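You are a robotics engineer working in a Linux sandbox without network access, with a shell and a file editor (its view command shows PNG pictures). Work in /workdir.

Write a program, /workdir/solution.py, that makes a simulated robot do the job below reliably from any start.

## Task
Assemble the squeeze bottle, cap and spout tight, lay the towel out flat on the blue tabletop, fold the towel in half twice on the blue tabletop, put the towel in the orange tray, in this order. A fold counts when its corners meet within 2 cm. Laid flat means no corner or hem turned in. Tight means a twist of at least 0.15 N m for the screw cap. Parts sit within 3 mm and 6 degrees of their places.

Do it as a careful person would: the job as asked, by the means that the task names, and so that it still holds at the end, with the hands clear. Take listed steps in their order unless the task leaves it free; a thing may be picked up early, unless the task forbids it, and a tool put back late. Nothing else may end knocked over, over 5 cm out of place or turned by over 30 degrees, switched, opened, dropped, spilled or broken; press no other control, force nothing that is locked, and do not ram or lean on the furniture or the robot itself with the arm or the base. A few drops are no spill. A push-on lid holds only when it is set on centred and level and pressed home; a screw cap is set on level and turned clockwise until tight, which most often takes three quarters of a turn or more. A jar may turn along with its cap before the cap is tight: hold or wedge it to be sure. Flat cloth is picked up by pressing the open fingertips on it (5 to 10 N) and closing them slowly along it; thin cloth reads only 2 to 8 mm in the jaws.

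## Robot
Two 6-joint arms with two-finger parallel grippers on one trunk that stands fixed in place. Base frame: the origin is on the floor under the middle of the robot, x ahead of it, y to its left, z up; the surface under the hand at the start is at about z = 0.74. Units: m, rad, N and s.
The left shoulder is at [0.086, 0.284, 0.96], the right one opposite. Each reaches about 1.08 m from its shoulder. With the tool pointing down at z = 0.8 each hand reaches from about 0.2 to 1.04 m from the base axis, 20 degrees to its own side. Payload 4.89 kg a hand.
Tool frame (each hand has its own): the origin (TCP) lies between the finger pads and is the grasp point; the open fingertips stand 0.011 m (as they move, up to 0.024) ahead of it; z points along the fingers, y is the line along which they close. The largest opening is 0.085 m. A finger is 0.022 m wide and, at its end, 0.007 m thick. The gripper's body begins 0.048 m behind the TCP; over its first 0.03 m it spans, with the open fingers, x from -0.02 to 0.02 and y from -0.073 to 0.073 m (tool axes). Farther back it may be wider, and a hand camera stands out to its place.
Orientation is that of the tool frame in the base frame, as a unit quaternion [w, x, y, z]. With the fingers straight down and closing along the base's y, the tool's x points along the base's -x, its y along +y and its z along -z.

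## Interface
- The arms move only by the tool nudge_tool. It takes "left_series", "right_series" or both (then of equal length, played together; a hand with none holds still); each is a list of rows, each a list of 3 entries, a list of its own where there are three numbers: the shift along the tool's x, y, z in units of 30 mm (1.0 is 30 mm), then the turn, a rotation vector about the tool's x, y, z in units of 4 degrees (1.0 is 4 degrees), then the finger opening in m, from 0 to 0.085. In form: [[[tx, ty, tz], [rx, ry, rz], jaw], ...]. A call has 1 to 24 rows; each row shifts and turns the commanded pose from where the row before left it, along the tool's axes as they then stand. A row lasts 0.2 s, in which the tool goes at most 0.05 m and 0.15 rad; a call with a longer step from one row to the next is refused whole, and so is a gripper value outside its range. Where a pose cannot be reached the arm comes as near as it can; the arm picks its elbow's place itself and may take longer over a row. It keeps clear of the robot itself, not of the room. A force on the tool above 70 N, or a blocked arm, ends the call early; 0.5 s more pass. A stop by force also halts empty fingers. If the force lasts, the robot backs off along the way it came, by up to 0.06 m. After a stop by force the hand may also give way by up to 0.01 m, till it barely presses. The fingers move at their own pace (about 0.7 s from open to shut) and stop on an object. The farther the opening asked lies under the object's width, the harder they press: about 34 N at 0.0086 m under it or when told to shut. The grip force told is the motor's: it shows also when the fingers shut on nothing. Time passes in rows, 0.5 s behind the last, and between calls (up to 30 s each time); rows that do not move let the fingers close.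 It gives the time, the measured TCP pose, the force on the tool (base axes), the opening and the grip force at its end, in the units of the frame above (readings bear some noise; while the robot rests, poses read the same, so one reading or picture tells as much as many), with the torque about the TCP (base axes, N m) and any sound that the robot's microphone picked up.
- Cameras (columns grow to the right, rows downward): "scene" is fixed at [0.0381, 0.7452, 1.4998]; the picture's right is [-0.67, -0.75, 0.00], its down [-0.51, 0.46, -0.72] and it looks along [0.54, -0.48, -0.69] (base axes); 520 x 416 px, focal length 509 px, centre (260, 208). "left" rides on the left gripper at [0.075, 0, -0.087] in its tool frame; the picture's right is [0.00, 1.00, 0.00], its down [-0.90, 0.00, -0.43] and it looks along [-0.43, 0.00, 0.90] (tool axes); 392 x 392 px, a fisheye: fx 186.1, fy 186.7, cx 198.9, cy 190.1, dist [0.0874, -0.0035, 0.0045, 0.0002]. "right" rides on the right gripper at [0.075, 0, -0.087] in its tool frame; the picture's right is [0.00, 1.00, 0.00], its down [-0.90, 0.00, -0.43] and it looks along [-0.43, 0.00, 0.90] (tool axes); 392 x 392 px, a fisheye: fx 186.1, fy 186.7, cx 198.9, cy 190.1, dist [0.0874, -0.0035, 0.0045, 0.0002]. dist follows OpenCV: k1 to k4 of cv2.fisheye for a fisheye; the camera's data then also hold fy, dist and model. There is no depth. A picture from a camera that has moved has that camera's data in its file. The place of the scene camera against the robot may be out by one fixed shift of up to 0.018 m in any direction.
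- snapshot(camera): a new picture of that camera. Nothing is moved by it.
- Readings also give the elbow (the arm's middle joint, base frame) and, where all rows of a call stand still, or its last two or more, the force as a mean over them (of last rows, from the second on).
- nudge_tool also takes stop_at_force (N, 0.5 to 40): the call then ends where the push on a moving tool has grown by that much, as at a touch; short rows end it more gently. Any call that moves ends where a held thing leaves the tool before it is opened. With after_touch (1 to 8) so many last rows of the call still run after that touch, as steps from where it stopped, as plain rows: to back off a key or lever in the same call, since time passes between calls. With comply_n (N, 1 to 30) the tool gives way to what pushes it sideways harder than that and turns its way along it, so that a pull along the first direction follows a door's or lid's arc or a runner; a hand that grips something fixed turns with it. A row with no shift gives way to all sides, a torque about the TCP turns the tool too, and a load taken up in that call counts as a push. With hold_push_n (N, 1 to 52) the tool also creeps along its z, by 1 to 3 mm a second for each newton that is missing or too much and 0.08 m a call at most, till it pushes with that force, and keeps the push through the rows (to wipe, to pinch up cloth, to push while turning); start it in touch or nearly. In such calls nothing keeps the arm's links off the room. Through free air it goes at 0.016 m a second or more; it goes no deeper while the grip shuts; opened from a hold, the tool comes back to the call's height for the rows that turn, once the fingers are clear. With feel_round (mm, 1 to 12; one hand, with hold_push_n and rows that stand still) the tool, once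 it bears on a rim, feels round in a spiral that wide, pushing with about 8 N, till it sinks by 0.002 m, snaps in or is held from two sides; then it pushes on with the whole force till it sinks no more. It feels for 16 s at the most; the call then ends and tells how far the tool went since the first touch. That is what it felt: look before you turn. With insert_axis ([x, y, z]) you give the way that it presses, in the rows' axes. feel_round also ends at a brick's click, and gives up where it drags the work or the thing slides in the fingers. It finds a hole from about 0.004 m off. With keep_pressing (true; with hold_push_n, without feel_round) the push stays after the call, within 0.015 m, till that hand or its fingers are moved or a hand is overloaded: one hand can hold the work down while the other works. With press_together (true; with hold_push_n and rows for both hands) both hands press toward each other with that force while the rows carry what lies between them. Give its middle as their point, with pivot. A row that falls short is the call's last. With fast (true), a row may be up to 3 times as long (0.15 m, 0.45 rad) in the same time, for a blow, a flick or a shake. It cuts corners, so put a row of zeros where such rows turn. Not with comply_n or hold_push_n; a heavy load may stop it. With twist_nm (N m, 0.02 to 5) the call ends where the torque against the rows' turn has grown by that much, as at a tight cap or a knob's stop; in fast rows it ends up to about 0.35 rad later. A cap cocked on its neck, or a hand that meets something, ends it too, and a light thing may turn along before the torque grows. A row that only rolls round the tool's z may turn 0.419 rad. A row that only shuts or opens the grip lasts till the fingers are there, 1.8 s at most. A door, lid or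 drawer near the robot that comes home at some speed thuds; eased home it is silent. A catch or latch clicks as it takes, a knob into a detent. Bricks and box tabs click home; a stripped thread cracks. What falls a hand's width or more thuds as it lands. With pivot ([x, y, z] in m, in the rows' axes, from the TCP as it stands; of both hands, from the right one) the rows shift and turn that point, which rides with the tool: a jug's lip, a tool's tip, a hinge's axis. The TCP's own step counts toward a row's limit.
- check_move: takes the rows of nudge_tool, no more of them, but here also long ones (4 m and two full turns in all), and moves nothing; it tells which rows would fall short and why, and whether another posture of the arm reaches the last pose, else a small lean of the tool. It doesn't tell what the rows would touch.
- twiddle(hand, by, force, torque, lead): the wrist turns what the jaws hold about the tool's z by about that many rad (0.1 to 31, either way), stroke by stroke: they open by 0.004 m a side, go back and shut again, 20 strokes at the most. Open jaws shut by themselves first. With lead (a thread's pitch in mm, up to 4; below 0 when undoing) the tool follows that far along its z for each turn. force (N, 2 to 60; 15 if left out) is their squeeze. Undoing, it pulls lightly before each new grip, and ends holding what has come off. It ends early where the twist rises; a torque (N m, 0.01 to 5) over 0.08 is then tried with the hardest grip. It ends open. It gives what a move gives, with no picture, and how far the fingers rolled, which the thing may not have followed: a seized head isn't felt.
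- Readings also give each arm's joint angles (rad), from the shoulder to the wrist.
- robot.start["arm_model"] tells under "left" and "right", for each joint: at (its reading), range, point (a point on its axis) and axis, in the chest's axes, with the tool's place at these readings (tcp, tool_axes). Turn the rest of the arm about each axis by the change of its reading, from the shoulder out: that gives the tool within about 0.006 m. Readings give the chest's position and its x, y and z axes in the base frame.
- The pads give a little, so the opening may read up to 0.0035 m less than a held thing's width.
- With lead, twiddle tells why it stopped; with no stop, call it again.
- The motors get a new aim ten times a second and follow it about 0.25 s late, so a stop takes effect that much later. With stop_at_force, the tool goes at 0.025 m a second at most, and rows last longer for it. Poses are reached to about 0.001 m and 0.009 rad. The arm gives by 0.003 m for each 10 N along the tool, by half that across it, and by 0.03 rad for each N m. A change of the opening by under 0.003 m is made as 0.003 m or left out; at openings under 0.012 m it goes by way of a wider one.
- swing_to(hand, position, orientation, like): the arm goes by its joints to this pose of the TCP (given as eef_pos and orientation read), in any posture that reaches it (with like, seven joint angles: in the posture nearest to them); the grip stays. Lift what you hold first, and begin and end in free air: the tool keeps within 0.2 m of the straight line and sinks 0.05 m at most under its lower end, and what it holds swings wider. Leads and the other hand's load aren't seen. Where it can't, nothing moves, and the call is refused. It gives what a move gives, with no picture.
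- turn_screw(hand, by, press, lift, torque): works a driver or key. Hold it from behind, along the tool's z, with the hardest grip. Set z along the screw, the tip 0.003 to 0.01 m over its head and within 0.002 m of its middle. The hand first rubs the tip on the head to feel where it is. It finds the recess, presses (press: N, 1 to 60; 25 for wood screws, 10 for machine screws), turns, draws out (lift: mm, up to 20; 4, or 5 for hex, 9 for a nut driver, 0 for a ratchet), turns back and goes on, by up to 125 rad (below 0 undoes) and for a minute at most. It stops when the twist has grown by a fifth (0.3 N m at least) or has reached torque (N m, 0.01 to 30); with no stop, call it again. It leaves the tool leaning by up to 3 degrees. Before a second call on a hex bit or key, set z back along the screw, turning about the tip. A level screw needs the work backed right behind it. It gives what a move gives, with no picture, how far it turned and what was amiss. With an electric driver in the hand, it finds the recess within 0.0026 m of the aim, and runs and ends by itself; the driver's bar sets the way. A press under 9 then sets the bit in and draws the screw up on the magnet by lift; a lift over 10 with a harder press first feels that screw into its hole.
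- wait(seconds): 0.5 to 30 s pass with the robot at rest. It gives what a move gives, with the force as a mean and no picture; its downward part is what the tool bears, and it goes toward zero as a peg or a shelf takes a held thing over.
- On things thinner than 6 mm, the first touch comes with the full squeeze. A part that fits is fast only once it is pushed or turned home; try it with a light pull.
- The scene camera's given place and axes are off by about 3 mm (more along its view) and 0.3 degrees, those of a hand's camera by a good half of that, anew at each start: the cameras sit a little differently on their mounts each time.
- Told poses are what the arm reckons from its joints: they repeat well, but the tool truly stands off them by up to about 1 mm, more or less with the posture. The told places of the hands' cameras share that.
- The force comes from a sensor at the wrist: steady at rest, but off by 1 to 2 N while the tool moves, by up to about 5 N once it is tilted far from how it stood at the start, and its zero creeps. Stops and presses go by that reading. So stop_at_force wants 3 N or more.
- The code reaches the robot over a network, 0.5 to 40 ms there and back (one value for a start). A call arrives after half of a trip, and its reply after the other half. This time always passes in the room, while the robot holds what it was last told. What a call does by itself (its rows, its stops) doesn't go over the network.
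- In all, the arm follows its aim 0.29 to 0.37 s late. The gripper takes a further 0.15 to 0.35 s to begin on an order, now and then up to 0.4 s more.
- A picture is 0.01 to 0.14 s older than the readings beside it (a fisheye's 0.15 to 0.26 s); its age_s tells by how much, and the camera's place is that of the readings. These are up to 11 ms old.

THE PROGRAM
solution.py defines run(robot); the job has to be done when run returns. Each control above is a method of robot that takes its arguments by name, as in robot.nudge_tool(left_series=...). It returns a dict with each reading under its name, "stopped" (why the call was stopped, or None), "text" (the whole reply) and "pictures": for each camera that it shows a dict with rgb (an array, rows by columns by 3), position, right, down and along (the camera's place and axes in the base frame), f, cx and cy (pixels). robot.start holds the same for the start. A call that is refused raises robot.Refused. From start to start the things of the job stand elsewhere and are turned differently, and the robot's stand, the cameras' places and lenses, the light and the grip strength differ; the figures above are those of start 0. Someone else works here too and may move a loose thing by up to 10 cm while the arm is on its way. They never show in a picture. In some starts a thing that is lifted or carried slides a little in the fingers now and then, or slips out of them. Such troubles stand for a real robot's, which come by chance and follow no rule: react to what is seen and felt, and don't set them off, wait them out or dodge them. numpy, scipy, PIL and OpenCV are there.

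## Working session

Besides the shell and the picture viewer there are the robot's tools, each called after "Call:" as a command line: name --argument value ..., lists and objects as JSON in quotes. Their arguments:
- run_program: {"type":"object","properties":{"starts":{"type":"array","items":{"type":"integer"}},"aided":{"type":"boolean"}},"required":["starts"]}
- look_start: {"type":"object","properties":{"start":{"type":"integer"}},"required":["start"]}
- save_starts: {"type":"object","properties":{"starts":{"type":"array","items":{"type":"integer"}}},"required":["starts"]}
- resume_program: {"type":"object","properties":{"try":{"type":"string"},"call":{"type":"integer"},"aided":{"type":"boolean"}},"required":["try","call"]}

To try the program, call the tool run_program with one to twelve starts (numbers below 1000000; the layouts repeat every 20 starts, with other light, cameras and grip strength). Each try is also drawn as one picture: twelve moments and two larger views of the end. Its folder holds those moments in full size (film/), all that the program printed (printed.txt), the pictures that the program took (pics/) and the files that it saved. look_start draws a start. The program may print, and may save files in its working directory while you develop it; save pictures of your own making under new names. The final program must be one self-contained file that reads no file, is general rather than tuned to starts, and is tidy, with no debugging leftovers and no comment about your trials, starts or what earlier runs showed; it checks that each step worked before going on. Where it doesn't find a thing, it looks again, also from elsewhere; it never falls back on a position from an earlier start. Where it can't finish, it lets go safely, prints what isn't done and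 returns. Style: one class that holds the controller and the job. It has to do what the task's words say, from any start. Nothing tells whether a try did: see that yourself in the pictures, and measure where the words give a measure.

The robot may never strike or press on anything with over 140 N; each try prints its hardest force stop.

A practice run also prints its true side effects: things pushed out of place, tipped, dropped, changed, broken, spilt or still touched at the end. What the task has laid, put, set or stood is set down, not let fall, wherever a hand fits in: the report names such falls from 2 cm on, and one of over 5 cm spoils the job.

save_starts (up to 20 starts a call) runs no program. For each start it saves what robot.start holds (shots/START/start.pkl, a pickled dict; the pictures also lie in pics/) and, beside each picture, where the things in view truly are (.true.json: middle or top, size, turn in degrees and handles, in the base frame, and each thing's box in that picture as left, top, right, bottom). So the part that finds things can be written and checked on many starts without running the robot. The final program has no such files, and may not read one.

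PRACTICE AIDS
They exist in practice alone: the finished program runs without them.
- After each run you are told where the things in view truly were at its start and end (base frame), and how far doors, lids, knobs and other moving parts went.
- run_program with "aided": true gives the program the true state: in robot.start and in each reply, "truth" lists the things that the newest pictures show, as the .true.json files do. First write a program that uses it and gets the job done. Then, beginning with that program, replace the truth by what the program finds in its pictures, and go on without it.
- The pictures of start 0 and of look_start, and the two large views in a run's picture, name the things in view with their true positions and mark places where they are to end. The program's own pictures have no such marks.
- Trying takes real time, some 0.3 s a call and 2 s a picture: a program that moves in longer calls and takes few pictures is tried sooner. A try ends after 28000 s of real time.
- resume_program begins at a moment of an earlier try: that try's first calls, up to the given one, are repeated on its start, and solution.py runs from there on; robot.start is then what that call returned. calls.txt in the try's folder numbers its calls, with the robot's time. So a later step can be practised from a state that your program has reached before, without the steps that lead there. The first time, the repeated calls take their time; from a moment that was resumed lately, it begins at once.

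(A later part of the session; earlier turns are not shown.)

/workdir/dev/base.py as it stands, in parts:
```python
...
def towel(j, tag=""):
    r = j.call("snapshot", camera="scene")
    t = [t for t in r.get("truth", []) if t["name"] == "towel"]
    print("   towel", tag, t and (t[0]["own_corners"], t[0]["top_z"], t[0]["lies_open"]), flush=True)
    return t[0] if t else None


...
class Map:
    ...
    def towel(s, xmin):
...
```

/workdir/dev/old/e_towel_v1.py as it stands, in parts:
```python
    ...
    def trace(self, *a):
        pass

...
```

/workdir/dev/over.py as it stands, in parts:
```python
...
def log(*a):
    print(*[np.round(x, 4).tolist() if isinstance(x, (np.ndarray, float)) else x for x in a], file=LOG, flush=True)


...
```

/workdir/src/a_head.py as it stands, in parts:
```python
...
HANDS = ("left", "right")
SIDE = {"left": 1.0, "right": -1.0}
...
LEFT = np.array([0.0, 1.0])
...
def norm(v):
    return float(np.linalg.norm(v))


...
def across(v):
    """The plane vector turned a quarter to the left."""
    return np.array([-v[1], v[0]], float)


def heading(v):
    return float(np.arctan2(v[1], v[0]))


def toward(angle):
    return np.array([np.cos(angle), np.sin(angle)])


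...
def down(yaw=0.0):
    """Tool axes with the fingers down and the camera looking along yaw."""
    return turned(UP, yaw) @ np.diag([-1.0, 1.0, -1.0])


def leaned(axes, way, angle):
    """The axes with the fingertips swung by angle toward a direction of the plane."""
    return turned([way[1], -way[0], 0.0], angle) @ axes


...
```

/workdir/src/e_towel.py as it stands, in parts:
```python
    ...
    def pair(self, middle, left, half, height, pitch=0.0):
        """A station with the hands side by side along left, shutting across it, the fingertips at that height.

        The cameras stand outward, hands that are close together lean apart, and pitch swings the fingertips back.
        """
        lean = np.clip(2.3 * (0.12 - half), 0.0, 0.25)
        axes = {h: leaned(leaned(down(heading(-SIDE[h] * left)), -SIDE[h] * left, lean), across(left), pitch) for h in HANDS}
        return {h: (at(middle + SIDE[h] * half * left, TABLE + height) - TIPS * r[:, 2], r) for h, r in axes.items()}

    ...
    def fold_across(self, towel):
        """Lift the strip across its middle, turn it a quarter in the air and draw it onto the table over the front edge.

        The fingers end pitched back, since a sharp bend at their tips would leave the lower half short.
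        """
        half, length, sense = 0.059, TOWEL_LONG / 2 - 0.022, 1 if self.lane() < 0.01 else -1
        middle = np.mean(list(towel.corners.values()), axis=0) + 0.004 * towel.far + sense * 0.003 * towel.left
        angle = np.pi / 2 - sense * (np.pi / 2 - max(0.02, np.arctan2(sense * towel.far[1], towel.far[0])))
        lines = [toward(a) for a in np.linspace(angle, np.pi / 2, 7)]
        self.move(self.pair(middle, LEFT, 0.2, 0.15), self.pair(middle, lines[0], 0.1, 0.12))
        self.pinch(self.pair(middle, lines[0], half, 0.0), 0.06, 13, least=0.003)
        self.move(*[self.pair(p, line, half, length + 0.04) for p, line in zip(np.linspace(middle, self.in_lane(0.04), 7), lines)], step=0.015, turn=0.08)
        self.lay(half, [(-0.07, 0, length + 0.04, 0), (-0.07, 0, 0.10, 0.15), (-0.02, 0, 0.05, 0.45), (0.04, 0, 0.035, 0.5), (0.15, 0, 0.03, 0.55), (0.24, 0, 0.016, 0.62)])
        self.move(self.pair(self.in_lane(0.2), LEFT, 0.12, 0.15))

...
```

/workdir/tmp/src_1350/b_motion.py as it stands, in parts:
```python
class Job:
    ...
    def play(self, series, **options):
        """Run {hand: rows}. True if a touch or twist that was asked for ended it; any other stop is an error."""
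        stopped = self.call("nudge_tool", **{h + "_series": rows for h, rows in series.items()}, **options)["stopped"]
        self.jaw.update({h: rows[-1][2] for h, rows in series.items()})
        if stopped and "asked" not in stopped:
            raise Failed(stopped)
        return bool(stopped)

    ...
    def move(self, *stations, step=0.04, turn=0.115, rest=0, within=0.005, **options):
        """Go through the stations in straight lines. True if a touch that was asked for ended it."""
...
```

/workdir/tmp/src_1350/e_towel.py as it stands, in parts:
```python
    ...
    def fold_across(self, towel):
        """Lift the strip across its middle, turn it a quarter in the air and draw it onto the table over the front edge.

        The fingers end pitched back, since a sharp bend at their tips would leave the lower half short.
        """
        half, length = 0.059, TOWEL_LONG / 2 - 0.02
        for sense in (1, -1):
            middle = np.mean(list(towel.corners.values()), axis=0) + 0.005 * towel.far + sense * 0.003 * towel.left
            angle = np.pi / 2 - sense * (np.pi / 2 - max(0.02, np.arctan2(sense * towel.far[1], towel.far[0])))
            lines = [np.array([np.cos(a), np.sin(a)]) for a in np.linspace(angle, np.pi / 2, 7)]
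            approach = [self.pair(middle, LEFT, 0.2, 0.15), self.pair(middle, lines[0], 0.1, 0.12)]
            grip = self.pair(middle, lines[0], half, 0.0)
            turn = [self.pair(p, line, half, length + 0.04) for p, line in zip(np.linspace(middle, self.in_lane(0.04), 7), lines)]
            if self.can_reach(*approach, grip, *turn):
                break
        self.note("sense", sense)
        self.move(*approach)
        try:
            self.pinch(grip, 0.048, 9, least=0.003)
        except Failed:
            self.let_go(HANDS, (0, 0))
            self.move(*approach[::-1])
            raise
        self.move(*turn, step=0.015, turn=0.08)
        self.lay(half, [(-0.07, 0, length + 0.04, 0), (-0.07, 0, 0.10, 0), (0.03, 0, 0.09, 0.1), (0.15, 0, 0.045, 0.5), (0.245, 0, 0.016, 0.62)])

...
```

```bash
cd /workdir; cat > dev/tpinch2.py <<'EOF'
import glob,re,sys,pickle,numpy as np
for r in sys.argv[1:]:
  for d in sorted(glob.glob('runs/%s_start*'%r)):
    try: T=open(d+'/trace.txt').read().split('\n'); L=open(d+'/log.txt').read().split('\n')
    except: continue
    sees=[(int(l.split()[1]),i) for i,l in enumerate(L) if l.startswith('see')]
    for (c0,i),(c1,k) in zip(sees,sees[1:]):
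        own=np.array(pickle.load(open(d+'/p%03d.pkl'%c0,'rb'))['truth']['towel']['own_corners'])
        g=[np.linalg.norm(own[a]-own[b]) for a in range(4) for b in range(a)]
        if not(sum(x<.02 for x in g)==2 and max(g)>.41): continue
        end=np.array(pickle.load(open(d+'/p%03d.pkl'%c1,'rb'))['truth']['towel']['own_corners'])
        G=max(np.linalg.norm(end[a]-end[b]) for a in range(4) for b in range(a))
        if G>.3: continue
        last=None
        for t in T:
            if not t or not t.split()[0].isdigit(): continue
            n=int(t.split()[0])
            h=re.findall(r'\| [lr] (\[.*?\]) F(\[.*?\]) T.*? w([\d.]+)',t)
            if c0<n<c1 and len(h)==2 and 'hold_push' in t and float(h[0][2])>0: last=h
        if not last: continue
        P=np.array([eval(x[0]) for x in last]); hem=P[:,0].argmin(); sense=1 if hem==1 else -1
        left=own[:,1]>own[:,1].mean(); u=(own[left].mean(0)-own[~left].mean(0))[:2]; u/=np.linalg.norm(u)
        top=np.zeros(4,bool)
        for side in (left,~left):
            idx=np.where(side)[0]; top[idx[own[idx,2].argmax()]]=True
        off=lambda p,m:(p[:2]-own[m].mean(0)[:2])@u*1000*sense
        th=left if sense==1 else ~left
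        order=[np.where(th&top)[0][0],np.where(th&~top)[0][0],np.where(~th&~top)[0][0],np.where(~th&top)[0][0]]
        e=((end[order]-np.median(end,0))*1000).round().astype(int); e[:,1]*=sense
        print('%-8s %3d s%2d hem %4.1f %4.1f cr %4.1f in %2.0f w %3d %3d'%(d[5:].replace('_start','_'),G*1000,sense,off(P[hem],top),off(P[hem],~top),off(P[1-hem],top),(P[hem,0]+.002-own[:,0].mean())*1000,float(last[hem][2])*1e4,float(last[1-hem][2])*1e4),'dx',e[:,0].tolist(),'dy',e[:,1].tolist())
EOF
python3 dev/tpinch2.py 040 041 049 050 054 | sort -k2 -n
```

```text
041_2      6 s 1 hem  1.6  3.6 cr  1.9 in 24 w  35  35 dx [-1, 1, -1, 1] dy [1, -1, 4, -2]
049_107    6 s 1 hem  1.8  2.3 cr  3.3 in 20 w  43  51 dx [-1, -1, 1, 2] dy [0, 0, 5, -1]
049_108    6 s 1 hem  2.8  4.3 cr  2.6 in 19 w  44  36 dx [-1, 1, -1, 4] dy [1, -1, 3, -2]
050_201    6 s 1 hem  0.3 -0.2 cr  3.0 in 23 w  44  37 dx [-2, 1, -1, 3] dy [0, 1, 0, -2]
040_2      7 s 1 hem -1.6  1.4 cr  0.8 in 25 w  41  52 dx [-2, 1, -1, 3] dy [0, 0, 6, 0]
049_101    7 s 1 hem -3.0  0.0 cr -2.3 in 23 w  36  23 dx [-2, 1, -1, 3] dy [-2, -2, 6, 2]
049_105    7 s 1 hem  3.6  2.1 cr  5.9 in 19 w  41  31 dx [-1, -1, 1, 2] dy [-1, 1, 3, -3]
049_119    7 s 1 hem  1.0 -0.9 cr  0.5 in 22 w  32  36 dx [-1, -4, 1, 2] dy [-2, 1, 0, 0]
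050_202    7 s 1 hem  3.2  4.2 cr  3.9 in 22 w  77  35 dx [-1, 4, 1, -2] dy [-1, -4, 2, 1]
050_209    7 s 1 hem  1.2  1.7 cr  2.0 in 23 w  90  32 dx [-2, -2, 2, 3] dy [-1, -1, 5, 1]
054_272    7 s 1 hem -1.4  0.1 cr -0.6 in 19 w  63  66 dx [0, -1, -2, 2] dy [-2, -2, 6, 2]
040_0      8 s 1 hem  1.0  1.5 cr  0.2 in 23 w  62  31 dx [0, 0, 0, 3] dy [0, -1, 7, 0]
041_12     8 s 1 hem  1.7  2.2 cr  3.2 in 21 w  39  43 dx [-1, -1, 0, 1] dy [1, -3, 5, -1]
049_102    9 s 1 hem  0.9  1.9 cr  3.5 in 20 w  32  35 dx [-3, -2, 2, 3] dy [1, 0, 0, -6]
050_200   10 s 1 hem -1.7 -0.2 cr -0.9 in 22 w  36  36 dx [-7, -1, 1, 1] dy [4, -1, 1, -3]
049_104   11 s 1 hem -1.0  0.0 cr -0.3 in 22 w  31  41 dx [-1, 1, -1, 6] dy [1, -1, 3, -7]
050_210   17 s 1 hem  5.1  5.6 cr  7.8 in 26 w  75  43 dx [-1, 4, 1, -1] dy [11, 5, -5, -6]
040_8     20 s 1 hem  9.2  3.2 cr 13.4 in 21 w  45  32 dx [6, -2, -4, 2] dy [16, 1, -1, -3]
041_13    21 s 1 hem  0.5  5.0 cr  2.6 in 18 w  40  32 dx [0, -2, 0, 8] dy [2, 11, -2, -8]
050_205   24 s 1 hem  3.2  3.2 cr  6.6 in 17 w  84  36 dx [-4, 2, 0, 0] dy [13, 7, -7, -10]
054_280   26 s-1 hem  1.8  2.8 cr  1.4 in 21 w  53  32 dx [-1, 1, 7, -9] dy [-3, 3, -12, 9]
054_260   41 s-1 hem  3.8  4.3 cr  6.7 in 19 w  43  97 dx [0, 0, 7, -27] dy [-2, 2, -21, 2]
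054_288   44 s-1 hem  6.0  4.5 cr  5.9 in 23 w  35  47 dx [7, 7, -7, -24] dy [-12, -4, 3, 20]
049_111   74 s 1 hem  3.6  2.0 cr  6.6 in 23 w  88  36 dx [-32, -33, 32, 39] dy [3, 10, -4, -8]
049_116   80 s 1 hem  3.7 -2.8 cr  5.8 in 20 w  36  36 dx [17, -20, -16, 16] dy [-31, 31, 35, -39]
050_208   88 s 1 hem  0.6  2.6 cr  0.5 in 16 w  39  39 dx [-3, 3, -5, 64] dy [2, -2, 6, -51]
054_292   98 s 1 hem  1.1  0.1 cr  3.1 in 22 w  79  40 dx [-15, 31, -17, 15] dy [51, -36, 35, -35]
049_110  109 s 1 hem -0.7 -0.6 cr -0.1 in 23 w  32  44 dx [-21, 18, -19, 31] dy [38, -34, 33, -57]
041_8    114 s 1 hem  4.1 -0.4 cr  5.6 in 22 w  40  47 dx [22, -26, -22, 22] dy [-46, 46, 51, -55]
054_273  132 s 1 hem  2.0  2.5 cr  4.3 in 18 w 112  40 dx [18, -5, -31, 5] dy [-57, 73, 51, -51]
054_281  162 s 1 hem  0.3 -2.3 cr  3.4 in 21 w 108  57 dx [17, -17, -23, 43] dy [-31, 66, 31, -85]
054_262  188 s 1 hem  1.3  1.8 cr  2.6 in 26 w 100  67 dx [-25, 43, -31, 26] dy [98, -78, 78, -79]
```

```bash
cd /workdir; python3 - <<'EOF'
p='src/e_towel.py'; s=open(p).read()
s=s.replace('''        lean = np.clip(2.3 * (0.12 - half), 0.0, 0.25)
        axes = {h: leaned(leaned(down(heading(-SIDE[h] * left)), -SIDE[h] * left, lean), across(left), pitch) for h in HANDS}
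''','''        lean, yaw = np.clip(2.3 * (0.12 - half), 0.0, 0.25), np.clip(heading(-across(left)), -1.55, 1.55)
        axes = {h: leaned(leaned(down(yaw - SIDE[h] * np.pi / 2), -SIDE[h] * left, lean), across(left), pitch) for h in HANDS}
''')
old=s[s.index('        middle = np.mean(list(towel.corners.values()), axis=0) + 0.004'):s.index('        self.move(self.pair(middle, LEFT, 0.2, 0.15)')]
new='''        middle = np.mean(list(towel.corners.values()), axis=0) + 0.004 * towel.far
        lines = [toward(np.pi / 2 + a) for a in np.linspace(heading(towel.far) - sense * np.pi / 2, 0.0, 7)]
'''
s=s.replace(old,new).replace('0.06, 13, least=0.003','0.048, 9, least=0.003')
open(p,'w').write(s)
EOF
grep -l "left the tool" runs/0{2[0-9],3[0-9],4[0-9]}_start*/trace.txt | while read f; do grep -B3 "left the tool" $f | grep -v "| r " | sed -E 's/ T\[[^]]*\]//g; s/nudge_tool //; s/; the commanded.*//; s/ F\[[^]]*\]//' | awk -v f=$f 'BEGIN{print f} {print "   " $0}' | cut -c1-150; done | grep -B3 -E "left the tool|trace" | head -90
```

```text
runs/037_start5/trace.txt
runs/045_start3/trace.txt
   36 t=63.0 {} | l [0.8145, 0.5083, 0.7731] w0.0511 []
   37 t=64.8 {} | l [0.8146, 0.5083, 0.773] w0.0329 []
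   38 t=66.9 {} | l [0.8156, 0.5083, 0.9496] w0.0000 ['heard: thud', 'stopped in row 6 (left hand): the held thing left the tool
runs/046_start0/trace.txt
   42 t=68.5 {} | l [0.7347, 0.4351, 0.8848] w0.0230 []
   43 t=71.2 {} | l [0.734, 0.4347, 1.0354] w0.0230 []
   44 t=73.0 {} | l [0.6214, 0.4395, 1.0375] w0.0230 []
   46 t=74.5 {} | l [0.5923, 0.4392, 1.018] w0.0179 ['heard: thud', 'stopped in row 3 (left hand): the held thing left the tool
runs/046_start3/trace.txt
   16 t=23.1 {} | l [0.677, 0.298, 0.8782] w0.0427 []
   17 t=24.9 {} | l [0.677, 0.298, 0.8783] w0.0228 []
   18 t=26.4 {} | l [0.6766, 0.298, 0.8919] w0.0228 []
   19 t=28.6 {} | l [0.5438, 0.4237, 0.8924] w0.0000 ['stopped in row 9 (left hand): the held thing left the tool
runs/047_start12/trace.txt
   129 t=210.4 {} | l [0.8241, 0.3662, 0.7737] w0.0507 []
   130 t=212.3 {} | l [0.8241, 0.3662, 0.7737] w0.0328 []
   131 t=213.8 {} | l [0.824, 0.3662, 0.7875] w0.0328 []
   132 t=215.8 {} | l [0.8114, 0.3688, 0.9782] w0.0000 ['heard: thud', 'stopped in row 7 (left hand): the held thing left the tool
runs/049_start110/trace.txt
   19 t=26.8 {} | l [0.5125, 0.3646, 0.8782] w0.0424 []
   20 t=28.6 {} | l [0.5125, 0.3646, 0.8784] w0.0231 []
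   21 t=30.1 {} | l [0.5122, 0.3645, 0.8919] w0.0231 []
   22 t=32.9 {} | l [0.4436, 0.4892, 0.8934] w0.0000 ['stopped in row 8 (left hand): the held thing left the tool
runs/049_start113/trace.txt
   69 t=102.3 {} | l [0.7158, 0.2588, 0.7726] w0.0513 []
   70 t=104.2 {} | l [0.7158, 0.2588, 0.7726] w0.0327 []
   71 t=105.6 {} | l [0.7158, 0.2587, 0.7864] w0.0327 []
   72 t=108.1 {} | l [0.5928, 0.3358, 0.9782] w0.0000 ['heard: thud', 'stopped in row 9 (left hand): the held thing left the tool
--
   120 t=178.7 {} | l [0.5952, 0.5479, 0.7695] w0.0327 []
   121 t=180.2 {} | l [0.5951, 0.548, 0.7834] w0.0327 []
   122 t=182.3 {} | l [0.5947, 0.5484, 0.9694] w0.0327 []
   124 t=186.1 {} | l [0.5966, 0.5508, 0.9524] w0.0000 ['heard: thud, thud, thud', 'stopped in row 16 (left hand): the held thing left the tool
```

```bash
cd /workdir; head -40 runs/049_start114/log.txt | cut -c1-170; ls runs/049_start114/p*.pkl | tr '\n' ' ' | sed 's/runs.049_start114.//g' | cut -c1-400; grep -nE "^(5[0-9]|6[0-9]|7[0-9]) " runs/049_start114/trace.txt | sed -E 's/ T\[[^]]*\]//g; s/nudge_tool //' | cut -c1-150 | head -24
```

```text
 survey 10 edge 0.3112 tray [0.56, -0.2688] {'tube': [], 'cap': [[0.499, 0.306]], 'spout': [[0.704, 0.329]], 'bottle': [[0.554, 0.519], [0.709, 0.364], [0.769, 0.649]]}
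 locate 12 bottle 0 err [-2.6, 2.4]
 locate 14 bottle 0 err [-2.8, 2.3]
      27 squeeze bottle [0.474, 0.485, 0.804] tilt 0
 locate 27 bottle 0 err [-2.4, 2.0]
 mount [-1.6468, -1.5651, -1.043]
 locate 43 tube  err [-0.1, -0.1]
      50 dip tube [0.504, 0.484, 0.958] tilt 0 inhand [-0.4, -0.3, 79.1]
 locate 50 bottle 0 err [0.1, 0.3]
      63 dip tube [0.474, 0.485, 0.81] tilt 0
 locate 63 bottle 1 err [0.1, -0.1]
 locate 71 cap  err [-1.2, -0.5]
      80 screw cap [0.506, 0.486, 0.958] tilt 75 inhand [-15.6, 1.2, 20.2]
      82 screw cap [0.737, 0.372, 0.957] tilt 75 inhand [-15.9, 0.7, 19.6]
      82 spout [0.708, 0.322, 0.806] tilt 4
      84 screw cap [0.737, 0.312, 0.957] tilt 75 inhand [-15.5, 0.7, 20.0]
      84 spout [0.708, 0.32, 0.806] tilt 7
      86 screw cap [0.746, 0.332, 0.958] tilt 75 inhand [-15.0, 0.5, 19.9]
      86 spout [0.708, 0.321, 0.806] tilt 5
      88 screw cap [0.746, 0.272, 0.958] tilt 75 inhand [-15.8, 1.0, 19.7]
      88 spout [0.709, 0.32, 0.806] tilt 8
      90 screw cap [0.557, 0.283, 0.959] tilt 75 inhand [-15.7, 1.1, 19.2]
      90 spout [0.708, 0.323, 0.806] tilt 0
      92 screw cap [0.556, 0.223, 0.959] tilt 75 inhand [-15.1, 1.0, 19.4]
      94 screw cap [0.506, 0.486, 0.957] tilt 75 inhand [-15.3, 0.8, 19.8]
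      96 screw cap [0.506, 0.426, 0.958] tilt 75 inhand [-15.5, 1.0, 19.5]
      99 screw cap [0.465, 0.561, 1.07] tilt 76 inhand [-15.6, 1.1, 19.5]
   101 heard: thud
      102 squeeze bottle [0.56, 0.565, 0.768] tilt 90
      102 dip tube [0.577, 0.578, 0.761] tilt 90
      102 screw cap [0.706, 0.661, 1.072] tilt 76 inhand [-15.3, 1.1, 19.4]
      105 screw cap [0.664, 0.341, 1.07] tilt 76 inhand [-15.2, 0.4, 19.8]
 survey 107 edge 0.3112 tray [0.56, -0.2675] {'tube': [], 'cap': [[0.884, 0.691]], 'spout': [[0.706, 0.326], [0.711, 0.296]], 'bottle': [[0.709, 0.384], [0.774, 0.714], [
      109 screw cap [0.739, 0.384, 0.957] tilt 75 inhand [-16.0, 0.8, 20.0]
      111 screw cap [0.803, 0.715, 0.958] tilt 76 inhand [-15.5, 0.6, 19.8]
      113 screw cap [0.741, 0.315, 0.958] tilt 75 inhand [-15.9, 1.4, 20.2]
      115 screw cap [0.881, 0.497, 0.959] tilt 76 inhand [-14.9, 0.3, 19.5]
      117 screw cap [0.882, 0.437, 0.959] tilt 76 inhand [-15.7, 1.0, 19.7]
      119 screw cap [0.836, 0.487, 0.958] tilt 76 inhand [-14.9, 0.5, 20.0]
      121 screw cap [0.836, 0.427, 0.959] tilt 76 inhand [-15.2, 0.2, 19.3]
p002.pkl p003.pkl p005.pkl p006.pkl p008.pkl p009.pkl p012.pkl p014.pkl p027.pkl p029.pkl p031.pkl p033.pkl p035.pkl p037.pkl p039.pkl p041.pkl p043.pkl p050.pkl p063.pkl p065.pkl p067.pkl p069.pkl p071.pkl p080.pkl p082.pkl p084.pkl p086.pkl p088.pkl p090.pkl p092.pkl p094.pkl p096.pkl p099.pkl p100.pkl p102.pkl p103.pkl p105.pkl p106.pkl p109.pkl p111.pkl p113.pkl p115.pkl p117.pkl p119.pkl p121
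33:51 t=75.6 {} | l [0.4746, 0.4851, 1.0176] F[0.7, -0.5, 0.3] w0.0237 []
34:52 wait t=76.6 {'seconds': 0.5} | l [0.4746, 0.4851, 1.0176] F[0.5, -0.3, 0.3] w0.0237 | r [0.4007, -0.5196, 1.0392] F[0.2, 0.4, 0.0] w0.0853 []
35:53 t=77.7 {} | l [0.4739, 0.4857, 1.0188] F[0.4, -0.4, -0.2] w0.0237 []
36:54 t=82.8 {'stop_at_force': 3} | l [0.4741, 0.4854, 0.9124] F[0.3, -0.2, 0.2] w0.0237 []
37:55 t=83.7 {} | l [0.4739, 0.4856, 0.9084] F[0.2, -0.7, 0.0] w0.0237 []
38:56 wait t=84.7 {'seconds': 0.5} | l [0.4739, 0.4856, 0.9085] F[0.2, -0.2, 0.0] w0.0237 | r [0.4007, -0.5196, 1.0392] F[0.4, 0.8, 0.0] w0.0853 []
39:57 t=85.7 {} | l [0.4739, 0.4855, 0.9084] F[0.2, -0.3, -0.1] w0.0237 []
40:58 t=88.5 {'stop_at_force': 4} | l [0.4743, 0.4852, 0.8913] F[0.1, 0.1, 0.4] w0.0237 ["stopped in row 11 (left hand): the force on the tool changed
41:59 t=90.0 {} | l [0.4743, 0.4853, 0.8913] F[0.0, 0.3, 0.0] w0.0396 []
42:60 t=91.0 {} | l [0.4739, 0.4852, 0.9413] F[-0.3, 0.3, -0.9] w0.0396 []
43:61 t=91.9 {} | l [0.4744, 0.4844, 0.9706] F[0.5, 0.2, -0.7] w0.0396 []
44:62 t=93.4 {} | l [0.4892, 0.4853, 0.9773] F[0.0, -0.2, 0.0] w0.0396 []
45:64 t=95.9 {} | l [0.5133, 0.306, 0.9356] F[0.2, -0.1, 0.2] w0.0396 []
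46:66 t=97.4 {} | l [0.5133, 0.2463, 0.9354] F[0.1, 0.3, -0.4] w0.0396 []
47:68 t=99.2 {} | l [0.5149, 0.3007, 0.9346] F[0.1, -0.4, 0.1] w0.0396 []
48:70 t=100.7 {} | l [0.5143, 0.2406, 0.9345] F[0.3, 0.6, 0.3] w0.0396 []
49:72 t=103.4 {} | l [0.4983, 0.2993, 0.8131] F[-0.1, 0.0, 0.2] w0.0508 []
50:73 t=105.9 {'stop_at_force': 4} | l [0.4994, 0.3, 0.7725] F[0.1, -0.1, 0.3] w0.0508 []
51:74 t=106.7 {} | l [0.4985, 0.2992, 0.7727] F[0.3, 0.1, 0.2] w0.0508 []
52:75 t=108.6 {} | l [0.4989, 0.2934, 0.7775] F[-1.2, -17.9, 11.3] w0.0336 []
53:76 t=110.1 {} | l [0.4982, 0.2987, 0.787] F[0.4, -0.1, -0.5] w0.0336 []
54:77 wait t=111.1 {'seconds': 0.5} | l [0.4982, 0.2987, 0.7871] F[0.2, -0.2, -0.6] w0.0336 | r [0.4006, -0.5197, 1.0395] F[0.2, 0.3, 0.3] w0.0853 []
55:78 t=112.4 {} | l [0.4994, 0.2939, 0.7917] F[0.3, 0.3, -0.2] w0.0336 []
56:79 t=115.5 {} | l [0.4904, 0.4848, 0.9782] F[0.3, -0.7, -0.7] w0.0336 []
```

```bash
cd /workdir; ls; wc -l src/*.py dev/*.py
```

```text
__pycache__
dev
pics
runs
shots
solution.py
src
start0
tmp
   517 src/a_head.py
   143 src/b_motion.py
   141 src/c_survey.py
   347 src/d_bottle.py
   319 src/e_towel.py
    28 src/f_run.py
   226 dev/base.py
    18 dev/bt.py
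    10 dev/data.py
    20 dev/e1.py
    40 dev/e2.py
    20 dev/e3.py
    26 dev/e4.py
    17 dev/e5.py
    46 dev/e6.py
    25 dev/e7.py
    33 dev/f1.py
    16 dev/mont.py
    89 dev/over.py
    18 dev/tcheck.py
    15 dev/tcheck2.py
    21 dev/tcheck3.py
    23 dev/tcheck4.py
    27 dev/tcheck5.py
    16 dev/tflat.py
    12 dev/tfold.py
    35 dev/tlying.py
    26 dev/tpinch.py
    30 dev/tpinch2.py
    23 dev/tshoulder.py
    10 dev/tspot.py
    19 dev/tspots.py
    20 dev/tstripe.py
    17 dev/tsurvey.py
    15 dev/ttop.py
    54 dev/tw.py
    16 dev/v1.py
    21 dev/v2.py
   126 dev/w1.py
    29 dev/w2.py
    31 dev/w3.py
    59 dev/w4.py
    89 dev/w5.py
    21 dev/x1.py
    34 dev/x2.py
    66 dev/x3.py
    29 dev/x4.py
    83 dev/x5.py
    45 dev/x6.py
    13 dev/x7.py
    29 dev/y1.py
    40 dev/y10.py
    20 dev/y11.py
    25 dev/y12.py
    13 dev/y2.py
    17 dev/y3.py
    33 dev/y4.py
    29 dev/y5.py
    23 dev/y6.py
    27 dev/y7.py
    29 dev/y8.py
    50 dev/y9.py
    31 dev/z1.py
    46 dev/z2.py
    53 dev/z3.py
  3589 total
```

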